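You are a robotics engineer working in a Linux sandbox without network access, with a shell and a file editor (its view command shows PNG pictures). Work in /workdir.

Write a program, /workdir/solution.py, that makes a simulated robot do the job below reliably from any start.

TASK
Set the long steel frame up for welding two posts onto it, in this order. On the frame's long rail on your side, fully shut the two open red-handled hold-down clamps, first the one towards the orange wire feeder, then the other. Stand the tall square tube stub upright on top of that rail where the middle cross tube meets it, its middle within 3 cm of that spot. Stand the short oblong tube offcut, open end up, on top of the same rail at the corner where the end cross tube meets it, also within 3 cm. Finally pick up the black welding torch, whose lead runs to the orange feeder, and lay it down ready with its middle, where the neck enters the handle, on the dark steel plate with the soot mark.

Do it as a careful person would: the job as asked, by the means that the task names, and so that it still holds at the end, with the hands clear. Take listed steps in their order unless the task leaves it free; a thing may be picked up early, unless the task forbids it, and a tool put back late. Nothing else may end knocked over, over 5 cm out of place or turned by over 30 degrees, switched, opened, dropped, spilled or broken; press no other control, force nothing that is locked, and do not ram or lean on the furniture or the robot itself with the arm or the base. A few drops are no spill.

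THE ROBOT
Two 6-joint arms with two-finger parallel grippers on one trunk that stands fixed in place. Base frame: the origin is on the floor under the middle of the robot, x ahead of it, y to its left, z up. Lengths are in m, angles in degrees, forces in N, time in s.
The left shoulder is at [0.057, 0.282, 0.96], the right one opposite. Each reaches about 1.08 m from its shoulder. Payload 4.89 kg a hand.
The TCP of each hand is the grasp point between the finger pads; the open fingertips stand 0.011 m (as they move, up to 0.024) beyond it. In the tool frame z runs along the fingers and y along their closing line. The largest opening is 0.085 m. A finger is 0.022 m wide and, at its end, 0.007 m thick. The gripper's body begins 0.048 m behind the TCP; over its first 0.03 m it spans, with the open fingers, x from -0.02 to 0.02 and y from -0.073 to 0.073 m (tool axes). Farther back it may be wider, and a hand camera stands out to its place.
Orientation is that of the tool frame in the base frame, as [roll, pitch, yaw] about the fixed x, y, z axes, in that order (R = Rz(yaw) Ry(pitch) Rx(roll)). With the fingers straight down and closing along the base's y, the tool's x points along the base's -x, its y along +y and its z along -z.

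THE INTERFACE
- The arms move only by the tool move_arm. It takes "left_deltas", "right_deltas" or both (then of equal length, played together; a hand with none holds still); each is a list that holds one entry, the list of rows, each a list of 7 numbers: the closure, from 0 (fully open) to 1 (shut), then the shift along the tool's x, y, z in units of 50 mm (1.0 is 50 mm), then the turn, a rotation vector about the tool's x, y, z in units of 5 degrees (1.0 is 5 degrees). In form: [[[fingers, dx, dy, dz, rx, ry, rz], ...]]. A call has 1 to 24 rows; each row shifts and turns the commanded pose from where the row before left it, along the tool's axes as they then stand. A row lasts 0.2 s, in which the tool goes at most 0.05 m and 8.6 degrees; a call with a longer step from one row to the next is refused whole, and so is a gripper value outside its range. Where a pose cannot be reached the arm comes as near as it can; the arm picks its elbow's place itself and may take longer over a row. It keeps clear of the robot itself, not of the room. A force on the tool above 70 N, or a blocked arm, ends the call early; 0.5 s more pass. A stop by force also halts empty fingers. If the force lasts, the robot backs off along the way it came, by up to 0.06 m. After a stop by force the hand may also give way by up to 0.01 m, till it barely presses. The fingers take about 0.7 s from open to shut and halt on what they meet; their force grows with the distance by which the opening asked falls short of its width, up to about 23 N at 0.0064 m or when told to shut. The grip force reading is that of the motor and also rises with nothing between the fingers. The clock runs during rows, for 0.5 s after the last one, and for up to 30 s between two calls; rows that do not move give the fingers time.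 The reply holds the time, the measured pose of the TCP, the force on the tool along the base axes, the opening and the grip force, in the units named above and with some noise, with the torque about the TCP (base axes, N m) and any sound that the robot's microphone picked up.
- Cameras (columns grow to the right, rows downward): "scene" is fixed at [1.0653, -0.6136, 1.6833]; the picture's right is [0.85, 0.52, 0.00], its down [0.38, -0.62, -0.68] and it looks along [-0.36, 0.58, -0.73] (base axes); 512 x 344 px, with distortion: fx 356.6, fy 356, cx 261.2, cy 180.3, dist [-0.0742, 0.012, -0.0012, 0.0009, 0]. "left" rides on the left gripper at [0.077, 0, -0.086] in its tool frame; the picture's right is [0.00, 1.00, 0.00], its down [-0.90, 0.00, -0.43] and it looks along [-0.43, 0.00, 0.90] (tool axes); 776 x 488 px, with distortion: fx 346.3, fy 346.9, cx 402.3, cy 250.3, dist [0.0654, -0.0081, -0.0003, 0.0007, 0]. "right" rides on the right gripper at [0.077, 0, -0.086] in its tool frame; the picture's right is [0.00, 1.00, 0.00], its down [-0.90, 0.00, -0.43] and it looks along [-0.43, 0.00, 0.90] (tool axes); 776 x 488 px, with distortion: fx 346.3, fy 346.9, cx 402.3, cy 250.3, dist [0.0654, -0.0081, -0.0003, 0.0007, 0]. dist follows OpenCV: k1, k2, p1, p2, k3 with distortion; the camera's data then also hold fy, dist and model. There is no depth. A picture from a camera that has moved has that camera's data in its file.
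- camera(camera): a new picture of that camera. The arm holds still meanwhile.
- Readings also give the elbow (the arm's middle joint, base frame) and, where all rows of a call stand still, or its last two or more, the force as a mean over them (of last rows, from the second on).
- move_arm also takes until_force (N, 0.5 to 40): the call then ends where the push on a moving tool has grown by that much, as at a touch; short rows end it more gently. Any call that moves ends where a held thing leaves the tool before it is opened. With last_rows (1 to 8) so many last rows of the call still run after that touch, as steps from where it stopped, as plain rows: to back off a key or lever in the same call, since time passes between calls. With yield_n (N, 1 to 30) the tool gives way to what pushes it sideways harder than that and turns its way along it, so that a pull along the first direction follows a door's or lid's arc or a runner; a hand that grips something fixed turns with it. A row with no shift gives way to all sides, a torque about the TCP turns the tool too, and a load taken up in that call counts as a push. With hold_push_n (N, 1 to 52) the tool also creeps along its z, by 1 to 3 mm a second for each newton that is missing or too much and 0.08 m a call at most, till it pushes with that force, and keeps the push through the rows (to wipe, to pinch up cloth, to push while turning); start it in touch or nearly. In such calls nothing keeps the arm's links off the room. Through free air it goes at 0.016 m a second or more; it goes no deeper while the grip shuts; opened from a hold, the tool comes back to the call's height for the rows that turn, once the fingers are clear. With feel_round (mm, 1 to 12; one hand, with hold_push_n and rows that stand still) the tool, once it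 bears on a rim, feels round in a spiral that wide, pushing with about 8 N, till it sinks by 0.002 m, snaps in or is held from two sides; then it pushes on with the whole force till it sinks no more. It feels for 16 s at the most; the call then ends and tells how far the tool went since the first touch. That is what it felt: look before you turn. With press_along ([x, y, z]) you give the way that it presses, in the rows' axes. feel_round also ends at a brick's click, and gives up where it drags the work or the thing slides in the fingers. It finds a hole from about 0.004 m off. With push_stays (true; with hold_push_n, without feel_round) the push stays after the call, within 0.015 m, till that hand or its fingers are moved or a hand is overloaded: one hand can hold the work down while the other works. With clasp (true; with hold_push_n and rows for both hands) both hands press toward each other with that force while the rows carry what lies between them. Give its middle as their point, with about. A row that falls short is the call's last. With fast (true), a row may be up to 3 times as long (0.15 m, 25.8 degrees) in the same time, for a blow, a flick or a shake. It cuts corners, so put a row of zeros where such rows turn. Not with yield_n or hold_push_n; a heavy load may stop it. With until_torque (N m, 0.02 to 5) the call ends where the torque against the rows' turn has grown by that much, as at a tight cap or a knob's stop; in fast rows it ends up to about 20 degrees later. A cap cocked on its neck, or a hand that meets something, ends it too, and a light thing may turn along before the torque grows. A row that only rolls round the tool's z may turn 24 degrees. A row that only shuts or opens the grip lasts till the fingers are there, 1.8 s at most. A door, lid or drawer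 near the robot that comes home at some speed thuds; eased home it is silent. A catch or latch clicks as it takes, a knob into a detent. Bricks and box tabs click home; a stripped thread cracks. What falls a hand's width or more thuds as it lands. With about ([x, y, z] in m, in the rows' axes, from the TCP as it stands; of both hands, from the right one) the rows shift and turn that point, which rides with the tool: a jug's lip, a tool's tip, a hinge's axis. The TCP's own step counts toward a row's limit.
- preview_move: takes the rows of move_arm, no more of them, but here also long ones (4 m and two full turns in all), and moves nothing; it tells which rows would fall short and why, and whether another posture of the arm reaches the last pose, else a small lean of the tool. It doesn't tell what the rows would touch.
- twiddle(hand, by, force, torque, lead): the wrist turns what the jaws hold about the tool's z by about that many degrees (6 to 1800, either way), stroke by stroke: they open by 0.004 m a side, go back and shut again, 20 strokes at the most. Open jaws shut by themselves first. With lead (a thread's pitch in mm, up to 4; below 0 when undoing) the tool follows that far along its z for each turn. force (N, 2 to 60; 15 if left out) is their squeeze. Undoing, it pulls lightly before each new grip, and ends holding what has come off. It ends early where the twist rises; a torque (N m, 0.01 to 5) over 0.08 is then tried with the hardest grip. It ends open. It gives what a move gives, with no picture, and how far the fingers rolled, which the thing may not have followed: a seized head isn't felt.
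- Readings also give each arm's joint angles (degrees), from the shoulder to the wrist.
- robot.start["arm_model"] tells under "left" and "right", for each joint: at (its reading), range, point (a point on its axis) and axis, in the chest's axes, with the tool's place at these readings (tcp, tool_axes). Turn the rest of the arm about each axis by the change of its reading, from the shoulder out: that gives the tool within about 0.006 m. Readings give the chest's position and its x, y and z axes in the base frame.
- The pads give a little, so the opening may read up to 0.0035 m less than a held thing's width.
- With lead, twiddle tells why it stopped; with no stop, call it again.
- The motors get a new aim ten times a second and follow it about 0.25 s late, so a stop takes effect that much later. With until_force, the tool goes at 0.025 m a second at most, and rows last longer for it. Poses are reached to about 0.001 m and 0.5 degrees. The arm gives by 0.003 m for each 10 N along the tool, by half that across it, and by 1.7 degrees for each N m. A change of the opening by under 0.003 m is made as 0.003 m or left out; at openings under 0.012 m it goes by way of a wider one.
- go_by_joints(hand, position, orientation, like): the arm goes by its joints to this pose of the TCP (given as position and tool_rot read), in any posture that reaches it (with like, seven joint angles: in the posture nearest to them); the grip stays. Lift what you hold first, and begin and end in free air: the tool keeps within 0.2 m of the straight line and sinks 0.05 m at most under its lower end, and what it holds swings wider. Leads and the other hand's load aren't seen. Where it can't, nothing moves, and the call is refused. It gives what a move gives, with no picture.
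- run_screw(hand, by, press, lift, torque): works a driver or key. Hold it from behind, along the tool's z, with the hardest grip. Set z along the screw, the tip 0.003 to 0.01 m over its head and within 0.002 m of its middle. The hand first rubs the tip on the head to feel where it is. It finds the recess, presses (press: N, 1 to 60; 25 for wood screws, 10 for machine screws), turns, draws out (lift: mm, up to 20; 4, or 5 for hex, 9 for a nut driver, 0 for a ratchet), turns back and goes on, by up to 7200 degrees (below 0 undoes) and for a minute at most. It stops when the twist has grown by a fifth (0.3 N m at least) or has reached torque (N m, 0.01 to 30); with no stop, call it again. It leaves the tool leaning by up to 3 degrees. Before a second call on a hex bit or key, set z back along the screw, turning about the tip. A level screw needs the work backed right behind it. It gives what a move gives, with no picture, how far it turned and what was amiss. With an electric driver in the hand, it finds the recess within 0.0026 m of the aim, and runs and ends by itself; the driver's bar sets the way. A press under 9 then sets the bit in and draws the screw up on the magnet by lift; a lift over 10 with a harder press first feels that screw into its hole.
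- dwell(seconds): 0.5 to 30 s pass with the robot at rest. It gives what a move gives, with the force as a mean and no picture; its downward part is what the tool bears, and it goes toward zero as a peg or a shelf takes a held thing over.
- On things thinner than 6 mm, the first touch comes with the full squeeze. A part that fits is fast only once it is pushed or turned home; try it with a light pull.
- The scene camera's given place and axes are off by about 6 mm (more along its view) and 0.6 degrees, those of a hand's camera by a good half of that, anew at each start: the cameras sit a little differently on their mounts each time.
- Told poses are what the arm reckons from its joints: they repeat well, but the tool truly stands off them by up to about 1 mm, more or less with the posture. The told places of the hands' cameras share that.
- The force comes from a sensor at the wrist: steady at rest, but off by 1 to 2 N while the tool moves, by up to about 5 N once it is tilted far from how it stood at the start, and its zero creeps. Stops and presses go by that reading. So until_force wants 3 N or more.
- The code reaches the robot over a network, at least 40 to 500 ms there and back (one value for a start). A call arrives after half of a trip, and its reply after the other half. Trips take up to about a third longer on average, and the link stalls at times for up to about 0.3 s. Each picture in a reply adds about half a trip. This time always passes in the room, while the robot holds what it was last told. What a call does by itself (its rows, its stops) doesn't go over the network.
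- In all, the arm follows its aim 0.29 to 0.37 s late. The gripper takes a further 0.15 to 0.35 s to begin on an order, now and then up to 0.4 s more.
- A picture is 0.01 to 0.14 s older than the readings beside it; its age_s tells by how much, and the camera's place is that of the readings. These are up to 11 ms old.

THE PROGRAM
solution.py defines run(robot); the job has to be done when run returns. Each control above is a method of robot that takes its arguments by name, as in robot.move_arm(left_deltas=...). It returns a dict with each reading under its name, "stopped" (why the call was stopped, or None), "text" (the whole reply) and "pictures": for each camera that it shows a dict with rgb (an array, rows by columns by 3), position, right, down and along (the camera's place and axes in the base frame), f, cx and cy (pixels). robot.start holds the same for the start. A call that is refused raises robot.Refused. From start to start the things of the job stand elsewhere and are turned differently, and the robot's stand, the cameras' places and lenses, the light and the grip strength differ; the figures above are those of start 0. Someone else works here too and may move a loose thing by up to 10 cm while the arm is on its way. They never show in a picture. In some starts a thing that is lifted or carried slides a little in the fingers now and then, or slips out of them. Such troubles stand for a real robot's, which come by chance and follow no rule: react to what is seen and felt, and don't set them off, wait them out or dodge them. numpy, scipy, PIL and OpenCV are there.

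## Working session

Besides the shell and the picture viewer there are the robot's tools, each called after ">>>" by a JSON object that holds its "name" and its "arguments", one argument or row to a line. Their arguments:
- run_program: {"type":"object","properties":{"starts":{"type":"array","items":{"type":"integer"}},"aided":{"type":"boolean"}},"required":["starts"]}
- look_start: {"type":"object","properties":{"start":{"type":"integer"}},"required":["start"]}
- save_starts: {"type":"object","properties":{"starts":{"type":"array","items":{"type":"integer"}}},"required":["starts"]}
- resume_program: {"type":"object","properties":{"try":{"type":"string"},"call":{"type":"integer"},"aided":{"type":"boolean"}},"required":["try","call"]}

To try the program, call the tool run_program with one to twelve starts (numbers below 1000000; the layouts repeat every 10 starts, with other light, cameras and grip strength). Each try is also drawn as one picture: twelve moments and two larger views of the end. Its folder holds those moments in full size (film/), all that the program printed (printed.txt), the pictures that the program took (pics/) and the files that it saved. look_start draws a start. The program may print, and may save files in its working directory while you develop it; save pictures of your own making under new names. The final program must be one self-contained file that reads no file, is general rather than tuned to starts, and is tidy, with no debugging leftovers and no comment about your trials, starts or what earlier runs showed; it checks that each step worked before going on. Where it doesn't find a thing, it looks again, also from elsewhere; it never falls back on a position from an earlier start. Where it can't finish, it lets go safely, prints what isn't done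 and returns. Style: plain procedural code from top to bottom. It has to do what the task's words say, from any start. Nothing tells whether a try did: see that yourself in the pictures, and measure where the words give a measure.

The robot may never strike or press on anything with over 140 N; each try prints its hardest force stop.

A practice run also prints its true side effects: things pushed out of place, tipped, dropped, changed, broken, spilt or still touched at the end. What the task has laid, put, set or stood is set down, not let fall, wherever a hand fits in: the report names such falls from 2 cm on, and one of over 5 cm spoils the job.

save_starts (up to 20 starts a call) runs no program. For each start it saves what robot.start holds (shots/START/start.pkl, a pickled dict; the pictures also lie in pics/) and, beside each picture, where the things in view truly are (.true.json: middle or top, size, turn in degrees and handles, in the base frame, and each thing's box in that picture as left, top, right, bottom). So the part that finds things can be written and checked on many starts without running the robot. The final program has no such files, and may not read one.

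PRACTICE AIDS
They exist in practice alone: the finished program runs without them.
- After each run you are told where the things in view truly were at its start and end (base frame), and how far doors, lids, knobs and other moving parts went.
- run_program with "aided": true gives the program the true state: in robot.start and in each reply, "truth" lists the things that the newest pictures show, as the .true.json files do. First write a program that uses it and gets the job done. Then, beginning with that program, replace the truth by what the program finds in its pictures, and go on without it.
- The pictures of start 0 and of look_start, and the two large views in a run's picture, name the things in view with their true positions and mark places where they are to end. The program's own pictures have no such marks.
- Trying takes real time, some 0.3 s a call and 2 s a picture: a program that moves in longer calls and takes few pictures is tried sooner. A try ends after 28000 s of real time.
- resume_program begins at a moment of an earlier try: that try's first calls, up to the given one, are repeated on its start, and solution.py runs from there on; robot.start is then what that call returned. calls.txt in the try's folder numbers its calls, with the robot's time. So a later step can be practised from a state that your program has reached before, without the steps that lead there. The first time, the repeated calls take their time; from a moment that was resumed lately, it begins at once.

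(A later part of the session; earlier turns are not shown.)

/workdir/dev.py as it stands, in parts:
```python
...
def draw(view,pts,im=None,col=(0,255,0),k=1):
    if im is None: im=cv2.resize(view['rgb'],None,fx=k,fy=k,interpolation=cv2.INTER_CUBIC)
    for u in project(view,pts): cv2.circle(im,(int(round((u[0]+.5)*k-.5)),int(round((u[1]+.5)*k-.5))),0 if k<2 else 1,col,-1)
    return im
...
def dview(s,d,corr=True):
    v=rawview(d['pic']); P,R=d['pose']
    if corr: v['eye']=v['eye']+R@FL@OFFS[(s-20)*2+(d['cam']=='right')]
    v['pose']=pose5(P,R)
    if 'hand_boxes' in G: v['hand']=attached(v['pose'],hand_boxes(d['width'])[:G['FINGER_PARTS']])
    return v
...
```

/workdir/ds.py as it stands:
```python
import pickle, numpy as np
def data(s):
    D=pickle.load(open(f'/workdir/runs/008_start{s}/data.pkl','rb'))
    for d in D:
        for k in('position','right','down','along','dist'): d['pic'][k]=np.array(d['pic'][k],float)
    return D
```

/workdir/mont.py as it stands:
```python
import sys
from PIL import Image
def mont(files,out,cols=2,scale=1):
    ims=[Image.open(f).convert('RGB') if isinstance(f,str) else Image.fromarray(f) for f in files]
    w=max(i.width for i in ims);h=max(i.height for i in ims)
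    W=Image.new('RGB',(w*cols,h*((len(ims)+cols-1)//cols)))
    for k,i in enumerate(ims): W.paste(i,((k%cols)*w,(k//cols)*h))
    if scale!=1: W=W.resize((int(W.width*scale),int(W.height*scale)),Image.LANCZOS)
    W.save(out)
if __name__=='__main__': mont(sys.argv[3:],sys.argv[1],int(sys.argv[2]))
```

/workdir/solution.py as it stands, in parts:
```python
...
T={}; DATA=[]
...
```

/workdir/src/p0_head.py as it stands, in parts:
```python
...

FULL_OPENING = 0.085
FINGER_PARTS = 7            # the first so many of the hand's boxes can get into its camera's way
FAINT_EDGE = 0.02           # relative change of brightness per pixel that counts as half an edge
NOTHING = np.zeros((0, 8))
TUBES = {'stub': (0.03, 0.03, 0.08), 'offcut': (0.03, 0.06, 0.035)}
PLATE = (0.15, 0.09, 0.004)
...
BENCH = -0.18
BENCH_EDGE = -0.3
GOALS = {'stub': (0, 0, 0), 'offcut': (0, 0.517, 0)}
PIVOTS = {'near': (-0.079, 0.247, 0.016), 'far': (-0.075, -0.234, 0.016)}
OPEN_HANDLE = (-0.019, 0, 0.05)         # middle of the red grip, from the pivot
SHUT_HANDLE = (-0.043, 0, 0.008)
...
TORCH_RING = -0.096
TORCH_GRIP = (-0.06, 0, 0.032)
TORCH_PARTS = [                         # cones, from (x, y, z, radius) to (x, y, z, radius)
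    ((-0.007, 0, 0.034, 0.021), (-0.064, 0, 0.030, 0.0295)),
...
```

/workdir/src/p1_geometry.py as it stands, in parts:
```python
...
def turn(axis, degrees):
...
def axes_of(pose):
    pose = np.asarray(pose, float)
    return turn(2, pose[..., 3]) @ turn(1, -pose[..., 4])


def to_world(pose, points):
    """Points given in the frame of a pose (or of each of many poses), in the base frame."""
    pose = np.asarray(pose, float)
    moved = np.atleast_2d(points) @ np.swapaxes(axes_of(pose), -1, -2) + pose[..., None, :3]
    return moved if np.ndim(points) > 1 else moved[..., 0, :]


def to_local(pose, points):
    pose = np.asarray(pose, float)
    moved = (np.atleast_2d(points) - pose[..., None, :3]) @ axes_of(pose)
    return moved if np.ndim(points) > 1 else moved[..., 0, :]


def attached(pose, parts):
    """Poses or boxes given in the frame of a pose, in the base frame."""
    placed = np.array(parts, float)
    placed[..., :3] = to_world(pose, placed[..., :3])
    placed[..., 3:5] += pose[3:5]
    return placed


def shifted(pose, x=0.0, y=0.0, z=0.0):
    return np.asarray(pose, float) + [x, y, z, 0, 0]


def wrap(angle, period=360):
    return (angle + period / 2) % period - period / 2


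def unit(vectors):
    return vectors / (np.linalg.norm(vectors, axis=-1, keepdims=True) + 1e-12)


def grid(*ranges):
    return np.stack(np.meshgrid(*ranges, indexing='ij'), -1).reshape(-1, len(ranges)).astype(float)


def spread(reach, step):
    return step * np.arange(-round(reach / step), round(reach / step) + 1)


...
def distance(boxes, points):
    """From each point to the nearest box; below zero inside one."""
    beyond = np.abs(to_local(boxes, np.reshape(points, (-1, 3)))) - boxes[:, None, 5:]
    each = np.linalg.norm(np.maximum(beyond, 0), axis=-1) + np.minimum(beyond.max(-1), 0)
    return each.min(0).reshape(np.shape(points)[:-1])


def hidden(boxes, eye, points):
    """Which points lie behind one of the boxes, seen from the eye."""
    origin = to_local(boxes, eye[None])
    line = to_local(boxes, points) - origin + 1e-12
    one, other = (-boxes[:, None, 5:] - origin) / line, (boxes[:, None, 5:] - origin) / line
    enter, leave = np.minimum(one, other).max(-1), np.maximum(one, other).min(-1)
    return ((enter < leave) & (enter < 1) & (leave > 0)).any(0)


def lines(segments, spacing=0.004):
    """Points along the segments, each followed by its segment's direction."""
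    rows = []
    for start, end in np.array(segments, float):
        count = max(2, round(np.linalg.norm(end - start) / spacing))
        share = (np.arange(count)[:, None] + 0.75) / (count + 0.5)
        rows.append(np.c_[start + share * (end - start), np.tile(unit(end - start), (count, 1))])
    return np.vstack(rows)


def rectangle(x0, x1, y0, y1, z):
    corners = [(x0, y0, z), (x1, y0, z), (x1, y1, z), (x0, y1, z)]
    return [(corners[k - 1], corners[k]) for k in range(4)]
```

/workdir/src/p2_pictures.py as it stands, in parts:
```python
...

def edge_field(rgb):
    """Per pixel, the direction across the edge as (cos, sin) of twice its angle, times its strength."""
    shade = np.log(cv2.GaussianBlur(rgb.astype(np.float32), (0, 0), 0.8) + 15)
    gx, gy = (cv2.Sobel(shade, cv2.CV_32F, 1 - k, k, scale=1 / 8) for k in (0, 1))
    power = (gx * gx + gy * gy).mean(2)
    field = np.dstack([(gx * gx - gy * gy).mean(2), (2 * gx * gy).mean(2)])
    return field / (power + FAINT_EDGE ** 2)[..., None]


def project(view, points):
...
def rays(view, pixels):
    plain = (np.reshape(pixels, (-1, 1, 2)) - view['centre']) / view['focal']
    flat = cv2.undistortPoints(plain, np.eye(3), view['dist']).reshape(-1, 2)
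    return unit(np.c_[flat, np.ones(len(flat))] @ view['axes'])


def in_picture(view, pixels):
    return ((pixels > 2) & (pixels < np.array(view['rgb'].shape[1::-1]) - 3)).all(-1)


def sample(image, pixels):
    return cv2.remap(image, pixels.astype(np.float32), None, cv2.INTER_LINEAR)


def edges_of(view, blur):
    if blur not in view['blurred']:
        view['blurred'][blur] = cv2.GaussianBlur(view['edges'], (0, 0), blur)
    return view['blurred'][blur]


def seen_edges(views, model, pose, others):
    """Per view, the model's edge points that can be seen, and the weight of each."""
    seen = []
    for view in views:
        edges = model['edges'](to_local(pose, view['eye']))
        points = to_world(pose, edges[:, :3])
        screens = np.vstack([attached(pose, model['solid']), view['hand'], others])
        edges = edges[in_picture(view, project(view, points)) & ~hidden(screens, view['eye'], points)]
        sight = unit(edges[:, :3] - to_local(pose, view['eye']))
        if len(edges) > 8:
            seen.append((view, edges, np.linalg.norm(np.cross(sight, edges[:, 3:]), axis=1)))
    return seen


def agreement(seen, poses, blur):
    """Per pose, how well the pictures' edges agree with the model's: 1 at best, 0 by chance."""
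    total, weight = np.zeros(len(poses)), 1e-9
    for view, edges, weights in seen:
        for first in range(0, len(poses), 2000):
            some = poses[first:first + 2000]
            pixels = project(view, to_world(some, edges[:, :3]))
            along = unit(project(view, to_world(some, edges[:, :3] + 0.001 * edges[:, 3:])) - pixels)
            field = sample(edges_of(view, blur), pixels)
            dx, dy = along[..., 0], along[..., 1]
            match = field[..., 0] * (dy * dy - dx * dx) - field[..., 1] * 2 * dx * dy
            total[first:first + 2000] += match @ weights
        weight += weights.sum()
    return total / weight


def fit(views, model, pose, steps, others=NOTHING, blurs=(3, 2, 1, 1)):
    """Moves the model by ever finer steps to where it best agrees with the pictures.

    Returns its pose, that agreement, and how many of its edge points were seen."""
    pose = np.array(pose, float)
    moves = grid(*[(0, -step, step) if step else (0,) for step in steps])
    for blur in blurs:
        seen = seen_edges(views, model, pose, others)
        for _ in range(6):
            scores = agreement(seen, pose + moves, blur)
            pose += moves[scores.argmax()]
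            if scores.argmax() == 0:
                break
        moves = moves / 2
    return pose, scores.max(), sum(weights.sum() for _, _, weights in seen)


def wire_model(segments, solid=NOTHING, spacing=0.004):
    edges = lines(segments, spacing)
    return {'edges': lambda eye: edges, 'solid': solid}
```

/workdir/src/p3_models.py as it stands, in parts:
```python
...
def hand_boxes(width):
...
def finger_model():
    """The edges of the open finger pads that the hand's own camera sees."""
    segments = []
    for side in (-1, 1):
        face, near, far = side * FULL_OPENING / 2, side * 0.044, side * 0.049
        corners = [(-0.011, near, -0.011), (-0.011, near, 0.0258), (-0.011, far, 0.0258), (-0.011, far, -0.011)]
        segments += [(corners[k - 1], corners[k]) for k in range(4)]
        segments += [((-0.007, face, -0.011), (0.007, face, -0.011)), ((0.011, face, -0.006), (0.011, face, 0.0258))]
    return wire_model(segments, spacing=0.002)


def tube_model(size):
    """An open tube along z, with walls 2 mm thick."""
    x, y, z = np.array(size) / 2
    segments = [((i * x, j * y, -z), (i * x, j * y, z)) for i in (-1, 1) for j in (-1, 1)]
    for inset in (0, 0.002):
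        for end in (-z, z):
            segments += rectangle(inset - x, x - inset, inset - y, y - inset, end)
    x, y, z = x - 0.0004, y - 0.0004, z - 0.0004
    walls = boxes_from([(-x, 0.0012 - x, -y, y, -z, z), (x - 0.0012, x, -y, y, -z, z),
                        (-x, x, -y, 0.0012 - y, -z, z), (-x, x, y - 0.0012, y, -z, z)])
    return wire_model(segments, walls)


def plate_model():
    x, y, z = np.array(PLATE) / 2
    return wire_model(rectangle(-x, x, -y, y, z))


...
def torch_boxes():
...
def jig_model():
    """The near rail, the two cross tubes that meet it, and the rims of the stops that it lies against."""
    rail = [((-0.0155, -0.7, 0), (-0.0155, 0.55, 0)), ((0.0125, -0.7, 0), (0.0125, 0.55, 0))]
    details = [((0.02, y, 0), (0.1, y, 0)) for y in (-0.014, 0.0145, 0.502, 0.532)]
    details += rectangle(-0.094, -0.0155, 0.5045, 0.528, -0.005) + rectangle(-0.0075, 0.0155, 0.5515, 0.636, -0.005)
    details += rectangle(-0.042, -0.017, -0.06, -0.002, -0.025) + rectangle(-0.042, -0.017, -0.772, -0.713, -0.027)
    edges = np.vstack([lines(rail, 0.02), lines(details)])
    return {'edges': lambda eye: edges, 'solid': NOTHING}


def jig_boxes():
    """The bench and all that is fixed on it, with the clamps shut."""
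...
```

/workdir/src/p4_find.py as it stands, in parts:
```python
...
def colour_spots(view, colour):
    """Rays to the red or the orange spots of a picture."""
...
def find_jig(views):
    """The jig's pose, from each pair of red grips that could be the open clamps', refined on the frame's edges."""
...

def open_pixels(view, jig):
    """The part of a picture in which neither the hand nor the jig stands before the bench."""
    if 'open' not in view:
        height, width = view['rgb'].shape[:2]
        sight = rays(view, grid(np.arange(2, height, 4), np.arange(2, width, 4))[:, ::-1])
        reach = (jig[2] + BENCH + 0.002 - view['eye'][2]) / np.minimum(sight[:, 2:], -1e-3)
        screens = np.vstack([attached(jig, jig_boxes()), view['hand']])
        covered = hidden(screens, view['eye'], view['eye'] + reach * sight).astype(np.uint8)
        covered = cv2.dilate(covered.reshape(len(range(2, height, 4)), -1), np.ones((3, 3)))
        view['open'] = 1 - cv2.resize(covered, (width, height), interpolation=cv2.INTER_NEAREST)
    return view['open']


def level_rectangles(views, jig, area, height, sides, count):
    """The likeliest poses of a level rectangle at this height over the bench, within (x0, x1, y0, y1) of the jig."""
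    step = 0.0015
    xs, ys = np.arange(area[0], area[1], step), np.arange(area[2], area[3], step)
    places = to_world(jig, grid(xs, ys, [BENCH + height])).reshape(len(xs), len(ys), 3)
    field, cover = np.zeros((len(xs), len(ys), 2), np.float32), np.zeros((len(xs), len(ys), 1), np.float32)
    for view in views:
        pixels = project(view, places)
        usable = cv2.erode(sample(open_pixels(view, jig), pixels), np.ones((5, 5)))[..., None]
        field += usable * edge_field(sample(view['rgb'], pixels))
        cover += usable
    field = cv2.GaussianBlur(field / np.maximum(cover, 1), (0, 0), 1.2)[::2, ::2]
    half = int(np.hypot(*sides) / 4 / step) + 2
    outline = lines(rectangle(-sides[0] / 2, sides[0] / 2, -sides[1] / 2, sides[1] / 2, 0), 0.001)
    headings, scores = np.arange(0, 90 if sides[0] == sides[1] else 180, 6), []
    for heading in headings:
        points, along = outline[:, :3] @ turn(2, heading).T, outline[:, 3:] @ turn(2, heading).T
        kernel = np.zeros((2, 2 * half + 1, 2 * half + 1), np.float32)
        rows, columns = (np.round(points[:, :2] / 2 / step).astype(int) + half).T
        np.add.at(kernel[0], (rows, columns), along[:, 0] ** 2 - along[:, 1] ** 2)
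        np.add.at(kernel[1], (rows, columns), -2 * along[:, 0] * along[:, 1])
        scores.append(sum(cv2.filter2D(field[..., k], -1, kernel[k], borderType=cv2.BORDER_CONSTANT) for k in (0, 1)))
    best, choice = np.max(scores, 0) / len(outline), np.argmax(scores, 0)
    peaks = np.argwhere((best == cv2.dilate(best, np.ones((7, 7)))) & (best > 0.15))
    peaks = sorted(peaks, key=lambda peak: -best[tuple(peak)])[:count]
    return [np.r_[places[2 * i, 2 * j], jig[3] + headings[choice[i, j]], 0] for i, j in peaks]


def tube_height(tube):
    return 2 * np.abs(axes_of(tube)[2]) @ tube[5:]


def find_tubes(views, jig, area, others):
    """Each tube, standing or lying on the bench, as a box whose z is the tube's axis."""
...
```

```bash
cd /workdir; cat > t.py <<'E'
from dev import *
N={'stub':'square tube stub','offcut':'tube offcut'}
out=[]
for s,tag in ((20,'down0'),(23,'down1'),(24,'down0'),(24,'down1'),(29,'up')):
    D=data(s)
    j=find_jig([dview(s,d) for d in D[:4]]); oth=attached(j,jig_boxes()[1:])
    E=[d for d in D if d['tag']==tag]; T={}
    for d in E: T.update(d['truth'])
    V=[dview(s,d) for d in E]
    F=find_tubes(V,j,(-0.3,0.03,-0.7,0.55),oth); F.sort(key=lambda f:-f[0]); keep=[]
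    for f in F:
        if all(np.linalg.norm(f[2][:2]-k[2][:2])>0.03 for k in keep): keep.append(f)
    print(s,tag,[(T[n]['centre'],T[n]['tilt']) for n in N.values() if n in T])
    for f in keep[:4]:
        m=tube_model(f[2][5:]*2); S=seen_edges(V,m,f[2][:5],oth); v,e,w=max(S,key=lambda x:x[2].sum())
        print('   ',f[1],f[2][:5].round(3),round(f[0],2),len(S))
        im=draw(v,to_world(f[2][:5],e[:,:3]),k=2); c=project(v,f[2][:3])*2
        out.append(cv2.getRectSubPix(im,(260,260),(float(c[0]),float(c[1]))))
mont(out,'v/b.png',4,0.8)
E
python t.py
```

```text
20 down0 [([0.629, -0.305, 0.775], 90), ([0.78, -0.075, 0.775], 90)]
    offcut [ 0.779 -0.075  0.775 62.478 90.   ] 0.74 5
    offcut [ 0.66   0.351  0.781  9.978 90.   ] 0.57 2
    offcut [0.657 0.477 0.776 2.478 0.   ] 0.46 2
    offcut [ 0.66   0.426  0.782 92.478 90.   ] 0.33 2
23 down1 [([0.87, -0.566, 0.775], 90), ([0.706, 0.012, 0.779], 90)]
    stub [ 0.721  0.455  0.771 94.21  90.   ] 0.65 3
    offcut [0.719 0.352 0.778 6.21  0.   ] 0.62 3
    offcut [ 0.703  0.011  0.781  5.71  90.   ] 0.59 6
    offcut [ 0.705  0.493  0.778 -0.79  90.   ] 0.39 3
24 down0 [([0.751, -0.497, 0.8], 180), ([0.721, -0.133, 0.775], 90)]
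    offcut [ 0.721 -0.134  0.776 -1.019 90.   ] 0.68 4
    stub [ 0.711  0.451  0.77  93.481 90.   ] 0.48 3
    offcut [0.707 0.482 0.776 1.481 0.   ] 0.34 3
    offcut [ 0.782  0.19   0.772 36.981  0.   ] 0.3 5
24 down1 [([0.751, -0.497, 0.8], 180), ([0.721, -0.133, 0.775], 90)]
    offcut [ 0.721 -0.135  0.777 -1.019 90.   ] 0.55 3
    offcut [ 0.713  0.349  0.779  9.981 90.   ] 0.36 3
    stub [ 0.712  0.453  0.782 91.981 90.   ] 0.36 3
    offcut [0.71  0.494 0.782 1.481 0.   ] 0.35 3
29 up [([0.786, -0.339, 0.8], 0), ([0.81, -0.13, 0.777], 0)]
    offcut [  0.811  -0.129   0.773 131.434   0.   ] 0.73 4
    offcut [ 0.714  0.467  0.783  2.434 90.   ] 0.64 2
    stub [ 0.785 -0.339  0.799 25.434  0.   ] 0.61 4
    offcut [ 0.718  0.366  0.791 94.434 90.   ] 0.43 2
```

View /workdir/v/b.png

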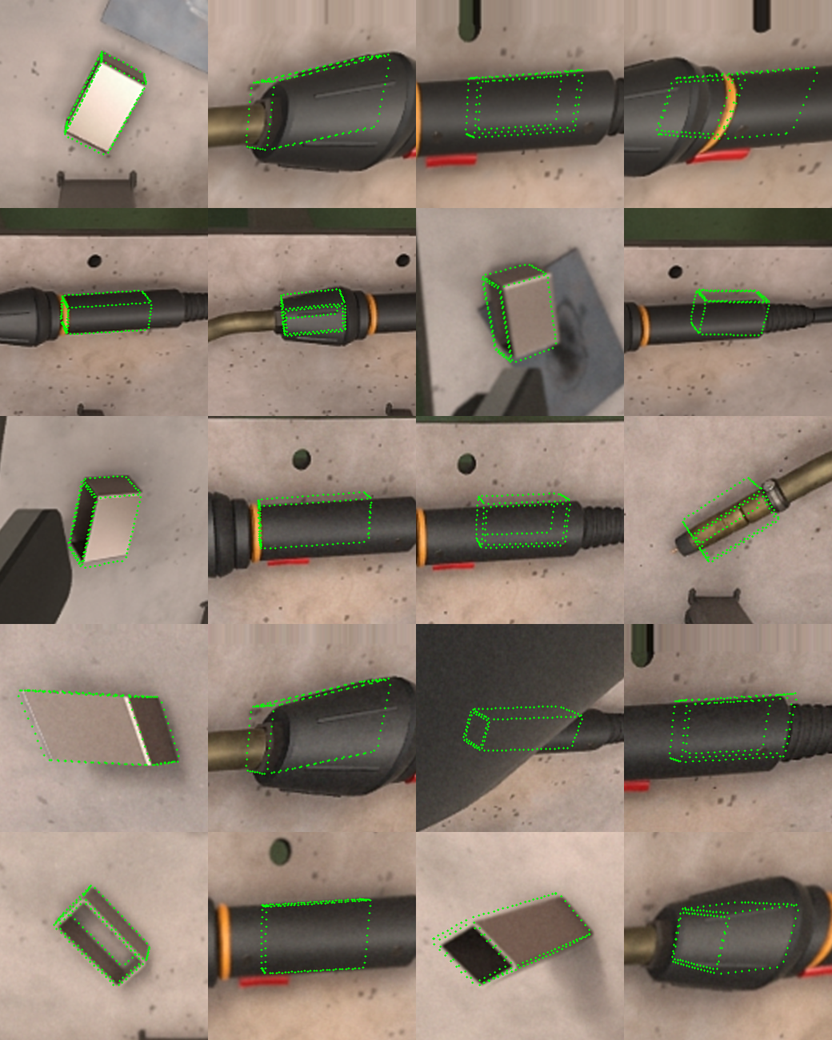

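```bash
cd /workdir; python - <<'E'
import re
p=open('src/p1_geometry.py').read()
a=p.index('def hidden('); b=p.index('def lines(')
p=p[:a]+'''def first_hit(boxes, eye, points):
    """The share of the way from the eye to each point at which a box is met; 1 where none is."""
    origin = to_local(boxes, eye[None])
    line = to_local(boxes, points) - origin + 1e-12
    one, other = (-boxes[:, None, 5:] - origin) / line, (boxes[:, None, 5:] - origin) / line
    enter, leave = np.minimum(one, other).max(-1), np.maximum(one, other).min(-1)
    return np.where((enter < leave) & (leave > 0), enter, 1).min(0, initial=1)


def surface(boxes, spacing=0.013):
    """Points spread over the faces of the boxes."""
    points = []
    for box in boxes:
        cube = grid(*[np.linspace(-1, 1, int(2 * half / spacing) + 2) for half in box[5:]])
        points.append(to_world(box, cube[np.abs(cube).max(1) > 0.999] * box[5:]))
    return np.vstack(points)


def height_of(box):
    return 2 * (np.abs(axes_of(box)[..., 2, :]) * box[..., 5:]).sum(-1)


'''+p[b:]
open('src/p1_geometry.py','w').write(p)

p=open('src/p2_pictures.py').read()
p=p.replace('''def edge_field(rgb):''','''def edge_field(rgb, scale=1):''').replace("(0, 0), 0.8) + 15)","(0, 0), 0.8 * scale) + 15)").replace("scale=1 / 8","scale=scale / 8")
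a=p.index('def edges_of('); b=p.index('def seen_edges(')
p=p[:a]+'''def edges_of(view, scale, blur):
    if (scale, blur) not in view['edges']:
        view['edges'][scale, blur] = cv2.GaussianBlur(edge_field(view['rgb'], scale), (0, 0), blur * scale)
    return view['edges'][scale, blur]


'''+p[b:]
p=p.replace("~hidden(screens, view['eye'], points)]","(first_hit(screens, view['eye'], points) >= 1)]")
p=p.replace('''    """Per view, the model's edge points that can be seen, and the weight of each."""''','''    """Per view, the model's edge points that can be seen, the weight of each, and how large they appear."""''')
p=p.replace('''        sight = unit(edges[:, :3] - to_local(pose, view['eye']))
        if len(edges) > 8:
            seen.append((view, edges, np.linalg.norm(np.cross(sight, edges[:, 3:]), axis=1)))''','''        if len(edges) > 8:
            sight = edges[:, :3] - to_local(pose, view['eye'])
            scale = 2 if np.median(np.linalg.norm(sight, axis=1)) < model['close'] else 1
            seen.append((view, edges, np.linalg.norm(np.cross(unit(sight), edges[:, 3:]), axis=1), scale))''')
p=p.replace("for view, edges, weights in seen:","for view, edges, weights, scale in seen:").replace("edges_of(view, blur), pixels","edges_of(view, scale, blur), pixels")
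p=p.replace("for _, _, weights in seen)","for _, _, weights, _ in seen)")
a=p.index('def wire_model(')
p=p[:a]+'''def search(views, model, pose, shifts, steps, others=NOTHING):
    """Like fit, but begun from the best of many shifts of the pose."""
    scores = agreement(seen_edges(views, model, pose, others), pose + shifts, 2)
    return fit(views, model, pose + shifts[scores.argmax()], steps, others, blurs=(2, 1, 1))


def wire_model(edges, solid=NOTHING, close=0.2):
    """Edges, the boxes of the thing that may hide them, and the range under which they look coarse."""
    return {'edges': edges if callable(edges) else lambda eye: edges, 'solid': solid, 'close': close}


'''
open('src/p2_pictures.py','w').write(p)

p=open('src/p3_models.py').read()
p=p.replace("wire_model(segments, spacing=0.002)","wire_model(lines(segments, 0.002), close=0)").replace("wire_model(segments, walls)","wire_model(lines(segments), walls)").replace("wire_model(rectangle(-x, x, -y, y, z))","wire_model(lines(rectangle(-x, x, -y, y, z)))")
p=p.replace("""    edges = np.vstack([lines(rail, 0.02), lines(details)])
    return {'edges': lambda eye: edges, 'solid': NOTHING}""","""    return wire_model(np.vstack([lines(rail, 0.02), lines(details)]))""")
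open('src/p3_models.py','w').write(p)

p=open('src/p4_find.py').read()
a=p.index('def open_pixels('); b=p.index('def level_rectangles(')
p=p[:a]+'''def relief(view, jig):
    """Per pixel, the height at which the hand or the jig is met before the bench."""
    if 'relief' not in view:
        height, width = view['rgb'].shape[:2]
        sight = rays(view, grid(np.arange(2, height, 4), np.arange(2, width, 4))[:, ::-1])
        drop = jig[2] + BENCH - view['eye'][2]
        ends = view['eye'] + sight * drop / np.minimum(sight[:, 2:], -1e-3)
        met = view['eye'][2] + drop * first_hit(np.vstack([attached(jig, jig_boxes()), view['hand']]), view['eye'], ends)
        met = cv2.dilate(met.reshape(len(range(2, height, 4)), -1).astype(np.float32), np.ones((3, 3)))
        view['relief'] = cv2.resize(met, (width, height), interpolation=cv2.INTER_NEAREST)
    return view['relief']


'''+p[b:]
p=p.replace("at this height over the bench, within (x0, x1, y0, y1) of the jig.","at this height and within (x0, x1, y0, y1) of the jig's frame.").replace("[BENCH + height]","[height]")
p=p.replace("""        usable = cv2.erode(sample(open_pixels(view, jig), pixels), np.ones((5, 5)))[..., None]
""","""        usable = in_picture(view, pixels) & (sample(relief(view, jig), pixels) < jig[2] + height)
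        usable = cv2.erode(usable.astype(np.uint8), np.ones((5, 5)))[..., None]
""")
a=p.index('def tube_height(')
p=p[:a]+'''def find_tubes(views, jig, level, area, others):
    """The tubes that stand or lie at this level of the jig's frame, each as a box whose z is the tube's axis."""
    found = []
    for name, (a, b, length) in TUBES.items():
        for size, tilt in {((a, b, length), 0), ((a, b, length), 90), ((b, a, length), 90)}:
            sides, height = ((length, size[1]), size[0]) if tilt else (size[:2], length)
            tops = level_rectangles(views, jig, area, level + height, sides, 20)
            guesses = [top + [0, 0, -height / 2, 0, tilt] for top in tops]
            for guess in [guess for guess in guesses if distance(others, guess[:3]) > 0.002][:5]:
                pose, score, amount = fit(views, tube_model(size), guess, (0.002, 0.002, 0.001, 4, 0), others)
                if score > 0.45 and amount > 60 and abs(pose[2] - guess[2]) < 0.009:
                    found.append((score, name, np.r_[pose, np.array(size) / 2]))
    tubes = {}
    for _, name, tube in sorted(found, key=lambda result: -result[0]):
        if name not in tubes and all(distance(other[None], tube[:3]) > 0.008 for other in tubes.values()):
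            tubes[name] = tube
    return tubes


def find_plate(views, jig, others):
    best, plate = 0.4, None
    for top in level_rectangles(views, jig, (BENCH_EDGE - 0.06, 0, *STRIP), BENCH + PLATE[2], PLATE[:2], 6):
        pose, score, amount = fit(views, plate_model(), shifted(top, z=-PLATE[2] / 2), (0.002, 0.002, 0, 2, 0), others)
        if score > best and amount > 120 and bluish(views, pose):
            best, plate = score, np.r_[pose, np.array(PLATE) / 2]
    return plate


def bluish(views, plate):
    """Whether a plate in this pose would be of blued steel, compared with the bench round it."""
    face = grid(np.linspace(-1, 1, 12), np.linspace(-1, 1, 8), [0]) * PLATE / 2
    rim = face[np.abs(face / PLATE).max(1) > 0.49]
    tints = []
    for points in (0.9 * face, 1.35 * rim):
        colours = []
        for view in views:
            pixels = project(view, to_world(plate, points))
            colours.append(sample(view['rgb'], pixels[None])[0][in_picture(view, pixels)] + 10.0)
        red, _, blue = np.vstack(colours).T
        tints.append(np.median(blue / red))
    return tints[0] > 1.1 * tints[1]


def find_torch(views, jig, others):
    """Of the torches with an orange ring on the handle, the one nearest to the feeder's end of the bench."""
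    model, level, rings, found = wire_model(torch_edges), jig[2] + BENCH, [], []
    for view in views:
        for sight in colour_spots(view, 'orange'):
            ring = view['eye'] + sight * (level + 0.04 - view['eye'][2]) / min(sight[2], -1e-3)
            x, y, _ = to_local(jig, ring)
            if BENCH_EDGE < x < 0 and STRIP[0] < y < STRIP[1] + 0.1:
                rings.append(ring)
    support = [sum(np.linalg.norm(ring - other) < 0.015 for other in rings) for ring in rings]
    for ring in [rings[k] for k in np.argsort(support)[::-1]]:
        if any(distance(attached(torch, torch_boxes()), ring) < 0.03 for torch in found):
            continue
        headings = np.arange(-180, 180, 5)
        origins = np.r_[ring[:2], level] - TORCH_RING * turn(2, headings)[:, :, 0]
        nearby = grid(spread(0.006, 0.003), spread(0.006, 0.003), [0], [0], [0])
        closest = sorted(views, key=lambda view: np.linalg.norm(view['eye'] - ring))[:2]
        guesses = np.c_[origins, headings, np.zeros(len(headings))]
        scores = [agreement(seen_edges(closest, model, guess, NOTHING), guess + nearby, 3).max() for guess in guesses]
        pose, score, amount = fit(views, model, guesses[np.argmax(scores)], (0.003, 0.003, 0.002, 1.5, 0), others)
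        if score > 0.4 and amount > 100:
            found.append(pose)
    return max(found, key=lambda pose: to_local(jig, pose[:3])[1], default=None)


'''
open('src/p4_find.py','w').write(p)

p=open('src/p0_head.py').read()
p=p.replace("BENCH_EDGE = -0.3\n","BENCH_EDGE = -0.3\nSTRIP = (-0.75, 0.7)                    # the stretch of bench along the rail on which loose things are sought\n")
p=p.replace("FULL_OPENING = 0.085\n","""SIDES = {'left': 1, 'right': -1}
FLIP = np.diag([-1.0, 1.0, -1.0])       # between the tool's axes and the hand's frame used here
FULL_OPENING = 0.085
""")
p=p.replace("TORCH_PARTS = [","TORCH_REST = (-0.02, 0.014, 0)          # goes on the plate's middle, which then bears the head too\nTORCH_PARTS = [")
open('src/p0_head.py','w').write(p)
E
cat > src/p5_arm.py <<'E'
# ---------------------------------------------------------------- reach and room

def arm_posture(cell, hand, poses):
    """For each pose of the hand: how much reach is to spare, the arm's bearing, and points along the arm."""
    side, base = SIDES[hand], cell['bases'][hand]
    axes = axes_of(poses)
    wrist = poses[:, :3] + 0.242 * axes[..., 2]
    out = wrist - base
    bearing = np.arctan2(out[:, 1], out[:, 0]) + side * np.arcsin(0.134 / np.hypot(out[:, 0], out[:, 1]).clip(0.14))
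    ahead, across, up = np.moveaxis(turn(2, np.degrees(bearing)), 2, 0)
    link = unit(np.cross(across, axes[..., 2]))
    knuckle = wrist - 0.1 * link
    forearm = knuckle + side * 0.127 * across
    far, high = ((forearm - base) * ahead).sum(1), forearm[:, 2] - base[2]
    span = np.hypot(far, high)
    raised = np.arctan2(high, far) + np.arccos(((0.425 ** 2 - 0.392 ** 2 + span ** 2) / (0.85 * span)).clip(-1, 1))
    elbow = base + 0.425 * (np.cos(raised)[:, None] * ahead + np.sin(raised)[:, None] * up)
    twisted = (link * axes[..., 0]).sum(1) < np.cos(np.radians(165))
    in_line = np.abs((across * axes[..., 2]).sum(1)) > 0.95
    spare = np.where(twisted | in_line | (span < 0.25), -1, 0.808 - span)
    joints = [wrist, knuckle, (knuckle + forearm) / 2] + [forearm + k * (elbow - forearm) for k in np.linspace(0, 1, 6)]
    return spare, np.degrees(bearing), np.stack(joints, 1)


def unwound(cell, hand, pose):
    """The same pose, its heading within half a turn of the arm's bearing."""
    bearing = arm_posture(cell, hand, np.array([pose], float))[1][0]
    return np.r_[pose[:3], bearing + wrap(pose[3] - bearing), pose[4]]


def obstacles(cell, without=()):
    """Boxes round the jig and the loose things, as last seen."""
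    boxes = [NOTHING if cell['jig'] is None else attached(cell['jig'], jig_boxes())]
    for name, thing in cell['things'].items():
        if name not in without:
            boxes.append(attached(thing, torch_boxes()) if name == 'torch' else thing[None])
    return np.vstack(boxes)


def parked_pose(hand):
    return np.array([0.45, 0.5 * SIDES[hand], 1.25, 0, 0])


def clearance(cell, hand, poses, points, boxes):
    """Per pose, the room between the boxes and the arm with these points of its hand; -1 where out of reach."""
    poses = np.atleast_2d(poses)
    spare, _, joints = arm_posture(cell, hand, poses)
    other = parked_pose(other_hand(hand))
    boxes = np.vstack([boxes, [*other[:2], other[2] + 0.17, 0, 0, 0.11, 0.1, 0.2]])
    room = np.full(len(poses), -1.0)
    for k in np.flatnonzero(spare > 0):
        near = boxes[np.array([distance(box[None], poses[k, :3]) < 0.35 for box in boxes])]
        room[k] = distance(boxes, joints[k]).min() - 0.065
        if len(near):
            room[k] = min(room[k], distance(near, to_world(poses[k], points)).min())
    return room


def other_hand(hand):
    return 'right' if hand == 'left' else 'left'


def between(start, end, step, angle):
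    """The poses that lead in even steps from one to the other, without the first."""
    count = int(np.ceil(max(np.linalg.norm(end[:3] - start[:3]) / step, np.hypot(*(end[3:] - start[3:])) / angle, 1)))
    return start + (end - start) * np.arange(1, count + 1)[:, None] / count


def route(cell, hand, start, end, points, boxes, low=False):
    """Corners of a free way, rising and drawing back from the jig no more than needed, and by how much it falls short."""
    ends = clearance(cell, hand, [start, end], points, boxes)
    lowest = (min if low else max)(start[2], end[2])
    limits = [np.inf] if cell['jig'] is None else [cell['jig'][0] - back for back in (0.14, 0.2, 0.27, 0.35)]
    best = (None, np.inf)
    for height in lowest + np.array([0, 0.03, 0.06, 0.1, 0.15, 0.22, 0.3]):
        for limit in limits:
            corners = [start]
            for pose, x, z in ((start, start[0], max(height, start[2])), (start, limit, max(height, start[2])),
                               (end, limit, height), (end, limit, max(height, end[2])),
                               (end, end[0], max(height, end[2])), (end, end[0], end[2])):
                corner = np.r_[min(x, pose[0]), pose[1], z, pose[3:]]
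                if not np.allclose(corner, corners[-1], atol=0.002):
                    corners.append(corner)
            path = np.vstack([start] + [between(a, b, 0.02, 8) for a, b in zip(corners, corners[1:] + [end])])
            gone = np.r_[0, np.linalg.norm(np.diff(path[:, :3], axis=0), axis=1).cumsum()]
            needed = np.minimum(ends[0] + 0.1 * gone, ends[1] + 0.1 * (gone[-1] - gone)).clip(None, 0.025) - 0.003
            lack = (needed - np.where(arm_posture(cell, hand, path)[0] > 0, 1, -1)).max()
            if lack < min(best[1], 0.5):
                lack = (needed - clearance(cell, hand, path, points, boxes)).max()
            if lack < best[1]:
                best = (corners[1:-1] + [end], lack)
            if lack <= 0:
                return best
    return best


# ---------------------------------------------------------------- moving and looking

def hand_axes(reading, hand):
    roll, pitch, yaw = reading[hand + '_tool_rot']
    return turn(2, yaw) @ turn(1, pitch) @ turn(0, roll) @ FLIP


def hand_pose(cell, hand):
    axes = hand_axes(cell['reading'], hand)
    angles = np.degrees([np.arctan2(-axes[0, 1], axes[1, 1]), np.arctan2(axes[2, 0], axes[2, 2])])
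    return unwound(cell, hand, np.r_[cell['reading'][hand + '_position'], angles])


def width_of(cell, hand):
    return cell['reading'][hand + '_width']


def backed(pose, length):
    """The pose drawn back along the fingers."""
    return attached(pose, [0, 0, length, 0, 0])


def glide(cell, hand, corners, step=0.04, **guards):
    """Moves the hand straight from corner to corner. Tells whether it did so without being stopped."""
    pose, axes = hand_pose(cell, hand), hand_axes(cell['reading'], hand) @ FLIP
    closure, rows = cell['closure'][hand], []
    for corner in corners:
        for after in between(pose, np.asarray(corner, float), step, 7):
            turned = axes_of(after) @ FLIP
            swing = np.degrees(cv2.Rodrigues(axes.T @ turned)[0].ravel())
            rows.append([closure, *((after[:3] - pose[:3]) @ axes / 0.05).tolist(), *(swing / 5).tolist()])
            pose, axes = after, turned
        rows.append([closure, 0, 0, 0, 0, 0, 0])
    for first in range(0, len(rows), 24):
        cell['reading'] = cell['robot'].move_arm(**{hand + '_deltas': [rows[first:first + 24]]}, **guards)
        if cell['reading']['stopped']:
            return False
    return True


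def set_opening(cell, hand, opening):
    """Opens or shuts the fingers, and tells the width that they came to."""
    closure = float(np.clip(1 - opening / FULL_OPENING, 0, 1))
    if closure != cell['closure'][hand]:
        cell['closure'][hand] = closure
        cell['reading'] = cell['robot'].move_arm(**{hand + '_deltas': [[[closure, 0, 0, 0, 0, 0, 0]]]})
    return width_of(cell, hand)


def travel(cell, hand, end, load=NOTHING, without=(), tolerance=0.0):
    """Takes the hand, and what it holds, by a free way to a pose. Tells whether it got there."""
    end = unwound(cell, hand, end)
    points = surface(np.vstack([hand_boxes(width_of(cell, hand)), load]))
    corners, lack = route(cell, hand, hand_pose(cell, hand), end, points, obstacles(cell, without), low=len(load) > 0)
    if lack > tolerance or not glide(cell, hand, corners, 0.03 if len(load) else 0.045):
        return False
    return np.linalg.norm(hand_pose(cell, hand)[:3] - end[:3]) < 0.015


def park(cell, hand):
    if np.linalg.norm(hand_pose(cell, hand)[:3] - parked_pose(hand)[:3]) > 0.02:
        travel(cell, hand, parked_pose(hand), tolerance=0.02)
    set_opening(cell, hand, FULL_OPENING)


def view_of(cell, hand, picture):
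    pose = hand_pose(cell, hand)
    return {'eye': picture['position'] + axes_of(pose) @ cell['offsets'][hand],
            'axes': np.array([picture['right'], picture['down'], picture['along']], float),
            'focal': np.array([picture['f'], picture.get('fy', picture['f'])]),
            'centre': np.array([picture['cx'], picture['cy']]),
            'dist': np.array(picture.get('dist', np.zeros(5)), float),
            'rgb': np.ascontiguousarray(picture['rgb']), 'edges': {}, 'pose': pose,
            'hand': attached(pose, hand_boxes(width_of(cell, hand))[:FINGER_PARTS])}


def look(cell, hand):
    return view_of(cell, hand, cell['robot'].camera(camera=hand)['pictures'][hand])


def in_hand_frame(cell, hand, view):
    """The same view, with the camera's place told in the hand's frame."""
    eye, axes = cell['mounts'][hand]
    return {**view, 'eye': eye + cell['offsets'][hand], 'axes': axes,
            'hand': hand_boxes(width_of(cell, hand))[:FINGER_PARTS]}


def look_from(cell, hand, poses):
    """Pictures from these poses, each drawn back as far as the arm's reach asks."""
    park(cell, other_hand(hand))
    views = []
    for pose in poses:
        choices = np.array([shifted(pose, x=-back) for back in np.arange(0, 0.2, 0.02)])
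        choices = choices[arm_posture(cell, hand, choices)[0] > 0.015]
        if len(choices) and travel(cell, hand, choices[0], tolerance=0.01):
            set_opening(cell, hand, FULL_OPENING)
            views.append(look(cell, hand))
    return views


E
cat > src/p6_survey.py <<'E'
# ---------------------------------------------------------------- taking stock

def read_start(robot):
    """All that the program knows of the work cell, at first only what the robot tells of itself."""
    start = robot.start
    cell = {'robot': robot, 'reading': start, 'jig': None, 'things': {}, 'set_down': set(),
            'bases': {}, 'mounts': {}, 'offsets': {}, 'closure': {}}
    for hand in SIDES:
        axes, picture = hand_axes(start, hand), start['pictures'][hand]
        first_joint = np.array(start['arm_model'][hand]['point'][0])
        cell['bases'][hand] = start['chest position'] + first_joint @ np.array(start['chest axes'])
        cell['mounts'][hand] = (np.subtract(picture['position'], start[hand + '_position']) @ axes,
                                np.array([picture['right'], picture['down'], picture['along']]) @ axes)
        cell['offsets'][hand], cell['closure'][hand] = np.zeros(3), 0.0
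    return cell


def true_up_camera(cell, hand, views):
    """Finds how the camera really sits on the hand from where it sees the open fingers."""
    own = [{**in_hand_frame(cell, hand, view), 'hand': NOTHING} for view in views]
    shifts = grid(spread(0.012, 0.0015), spread(0.012, 0.0015), spread(0.016, 0.002), [0], [0])
    pose, score, _ = search(own, finger_model(), np.zeros(5), shifts, (0.001, 0.001, 0.001, 0, 0))
    if score > 0.4:
        cell['offsets'][hand] = cell['offsets'][hand] - pose[:3]
        for view in views:
            view['eye'] = view['eye'] - axes_of(view['pose']) @ pose[:3]


def locate_jig(cell):
    """Looks ahead with both hands, from further places if need be, till the jig is found."""
    views = []
    for x, tilt, spots in ((0.72, 15, (0.08, 0.32)), (0.6, 20, (0.2, 0.45)), (0.8, 25, (0.15, 0.4))):
        for hand, side in SIDES.items():
            taken = look_from(cell, hand, [(x, side * y - 0.04, 1.2, 0, tilt) for y in spots])
            if taken:
                true_up_camera(cell, hand, taken)
            views += taken
        cell['jig'] = find_jig(views)
        if cell['jig'] is not None:
            return True
    return False


def survey(cell, wanted):
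    """Looks along the bench and notes where the loose things are; again from elsewhere if a wanted one is missing."""
    jig, views = cell['jig'], []
    fixed = attached(jig, jig_boxes()[1:])
    for x, z, tilt, spots in ((-0.2, 0.22, 5, np.linspace(-0.52, 0.52, 6)), (-0.24, 0.16, 12, np.linspace(-0.63, 0.63, 7))):
        poses = attached(jig, [(x, y, z, 0, tilt) for y in spots])
        for hand in sorted(SIDES, key=lambda hand: -cell['reading'][hand + '_position'][0]):
            own = [pose for pose in poses if (pose[1] > 0) == (hand == 'left')]
            own.sort(key=lambda pose: abs(pose[1]))
            views += look_from(cell, hand, own)
        things = {'torch': find_torch(views, jig, fixed)}
        others = fixed if things['torch'] is None else np.vstack([fixed, attached(things['torch'], torch_boxes())])
        things['plate'] = find_plate(views, jig, others)
        for name in set(TUBES) & set(cell['things']):
            if on_goal(cell, name):
                things[name] = refit_tube(views, cell['things'][name], others)
        for level, area in ((BENCH, (BENCH_EDGE - 0.01, 0.05, *STRIP)), (0, (-0.07, 0.07, *STRIP))):
            if any(things.get(name) is None for name in TUBES):
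                for name, tube in find_tubes(views, jig, level, area, others).items():
                    things[name] = tube if things.get(name) is None else things[name]
        found = {name: thing for name, thing in things.items() if thing is not None}
        cell['things'].update(found)
        if set(wanted) <= set(found):
            break
    cell['things'] = found
    return set(wanted) <= set(found)


def refit_tube(views, tube, others):
    """The tube as these pictures show it, if it is still about where it was; else None."""
    shifts = grid(spread(0.012, 0.002), spread(0.012, 0.002), [0], spread(9, 3), [0])
    pose, score, amount = search(views, tube_model(2 * tube[5:]), tube[:5], shifts, (0.001, 0.001, 0.001, 2, 0), others)
    return np.r_[pose, tube[5:]] if score > 0.42 and amount > 20 else None


def on_goal(cell, name):
    """Whether the tube, as last seen, stands upright and well supported on its spot of the rail."""
    tube = cell['things'].get(name)
    if tube is None or abs(tube[4]) > 1:
        return False
    x, y, z = to_local(cell['jig'], tube[:3]) - GOALS[name]
    return abs(x) < 0.011 and abs(y) < 0.018 and abs(z - tube[7]) < 0.012


E
cat > src/p7_clamps.py <<'E'
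# ---------------------------------------------------------------- clamps

def grip_seen_at(cell, hand, place):
    """The point nearest to this place on a line of sight to a red grip, or None if no grip is seen near it."""
    view = look(cell, hand)
    points = [view['eye'] + sight * (sight @ (place - view['eye'])) for sight in colour_spots(view, 'red')]
    return min([point for point in points if np.linalg.norm(point - place) < 0.018],
               key=lambda point: np.linalg.norm(point - place), default=None)


def swing_handle(cell, hand, pivot):
    """Takes the open handle between the fingers and swings it down as far as it goes lightly."""
    arc = [attached(pivot, (-0.055 * np.cos(angle), 0, 0.055 * np.sin(angle), 0, 20))
           for angle in np.radians([69, 57, 45, 35, 27])]
    arc = [backed(pose, 0.008) for pose in arc]
    if glide(cell, hand, [backed(arc[0], 0.05), arc[0]], 0.02) and set_opening(cell, hand, 0) > 0.01:
        glide(cell, hand, arc[1:], 0.02)
    set_opening(cell, hand, 0.035)
    glide(cell, hand, [backed(hand_pose(cell, hand), 0.04)], 0.02)


def press_handle(cell, hand, pivot):
    """Presses the lowered handle over its dead point with the fingertips. Tells whether it then lies fully down."""
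    tips = attached(pivot, (-0.052, 0, 0.01, 0, 20))
    shut = attached(tips, (0.008, 0, 0.024, 0, 0))
    above = shifted(shut, z=0.03)
    glide(cell, hand, [above], 0.02)
    set_opening(cell, hand, 0)
    heights = []
    for force in (6, 40, 6, None, 6):
        if force:
            touched = not glide(cell, hand, [shifted(shut, z=-0.035 if force > 6 else -0.012)], 0.003, until_force=force)
        else:
            touched = glide(cell, hand, [shifted(shut, z=-0.022)], 0.002) or True
        if not touched:
            break
        if force == 6:
            heights.append(hand_pose(cell, hand)[2])
            if heights[-1] < heights[0] - 0.003:
                break
        else:
            glide(cell, hand, [above], 0.01)
    glide(cell, hand, [shifted(above, z=0.01)], 0.02)
    return touched and (heights[-1] < heights[0] - 0.003 or heights[-1] < shut[2] + 0.007)


def shut_clamp(cell, name):
    pivot = attached(cell['jig'], (*PIVOTS[name], 0, 0))
    hand = 'left' if pivot[1] > 0 else 'right'
    watch = attached(pivot, (-0.06, 0, 0.15, 0, 20))
    park(cell, other_hand(hand))
    pressed = False
    for _ in range(4):
        if not travel(cell, hand, watch, tolerance=0.01):
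            continue
        set_opening(cell, hand, 0.045)
        for handle in (OPEN_HANDLE, SHUT_HANDLE):
            seen = grip_seen_at(cell, hand, to_world(pivot, handle))
            if seen is not None:
                break
        if pressed and seen is not None and handle == SHUT_HANDLE:
            return True
        if seen is not None:
            pivot = attached(pivot, (0, to_local(pivot, seen)[1], 0, 0, 0))
        if seen is None or handle == OPEN_HANDLE:
            swing_handle(cell, hand, pivot)
        pressed = press_handle(cell, hand, pivot)
        glide(cell, hand, [watch], 0.03)
    return False


E
```

```text
(no output)
```

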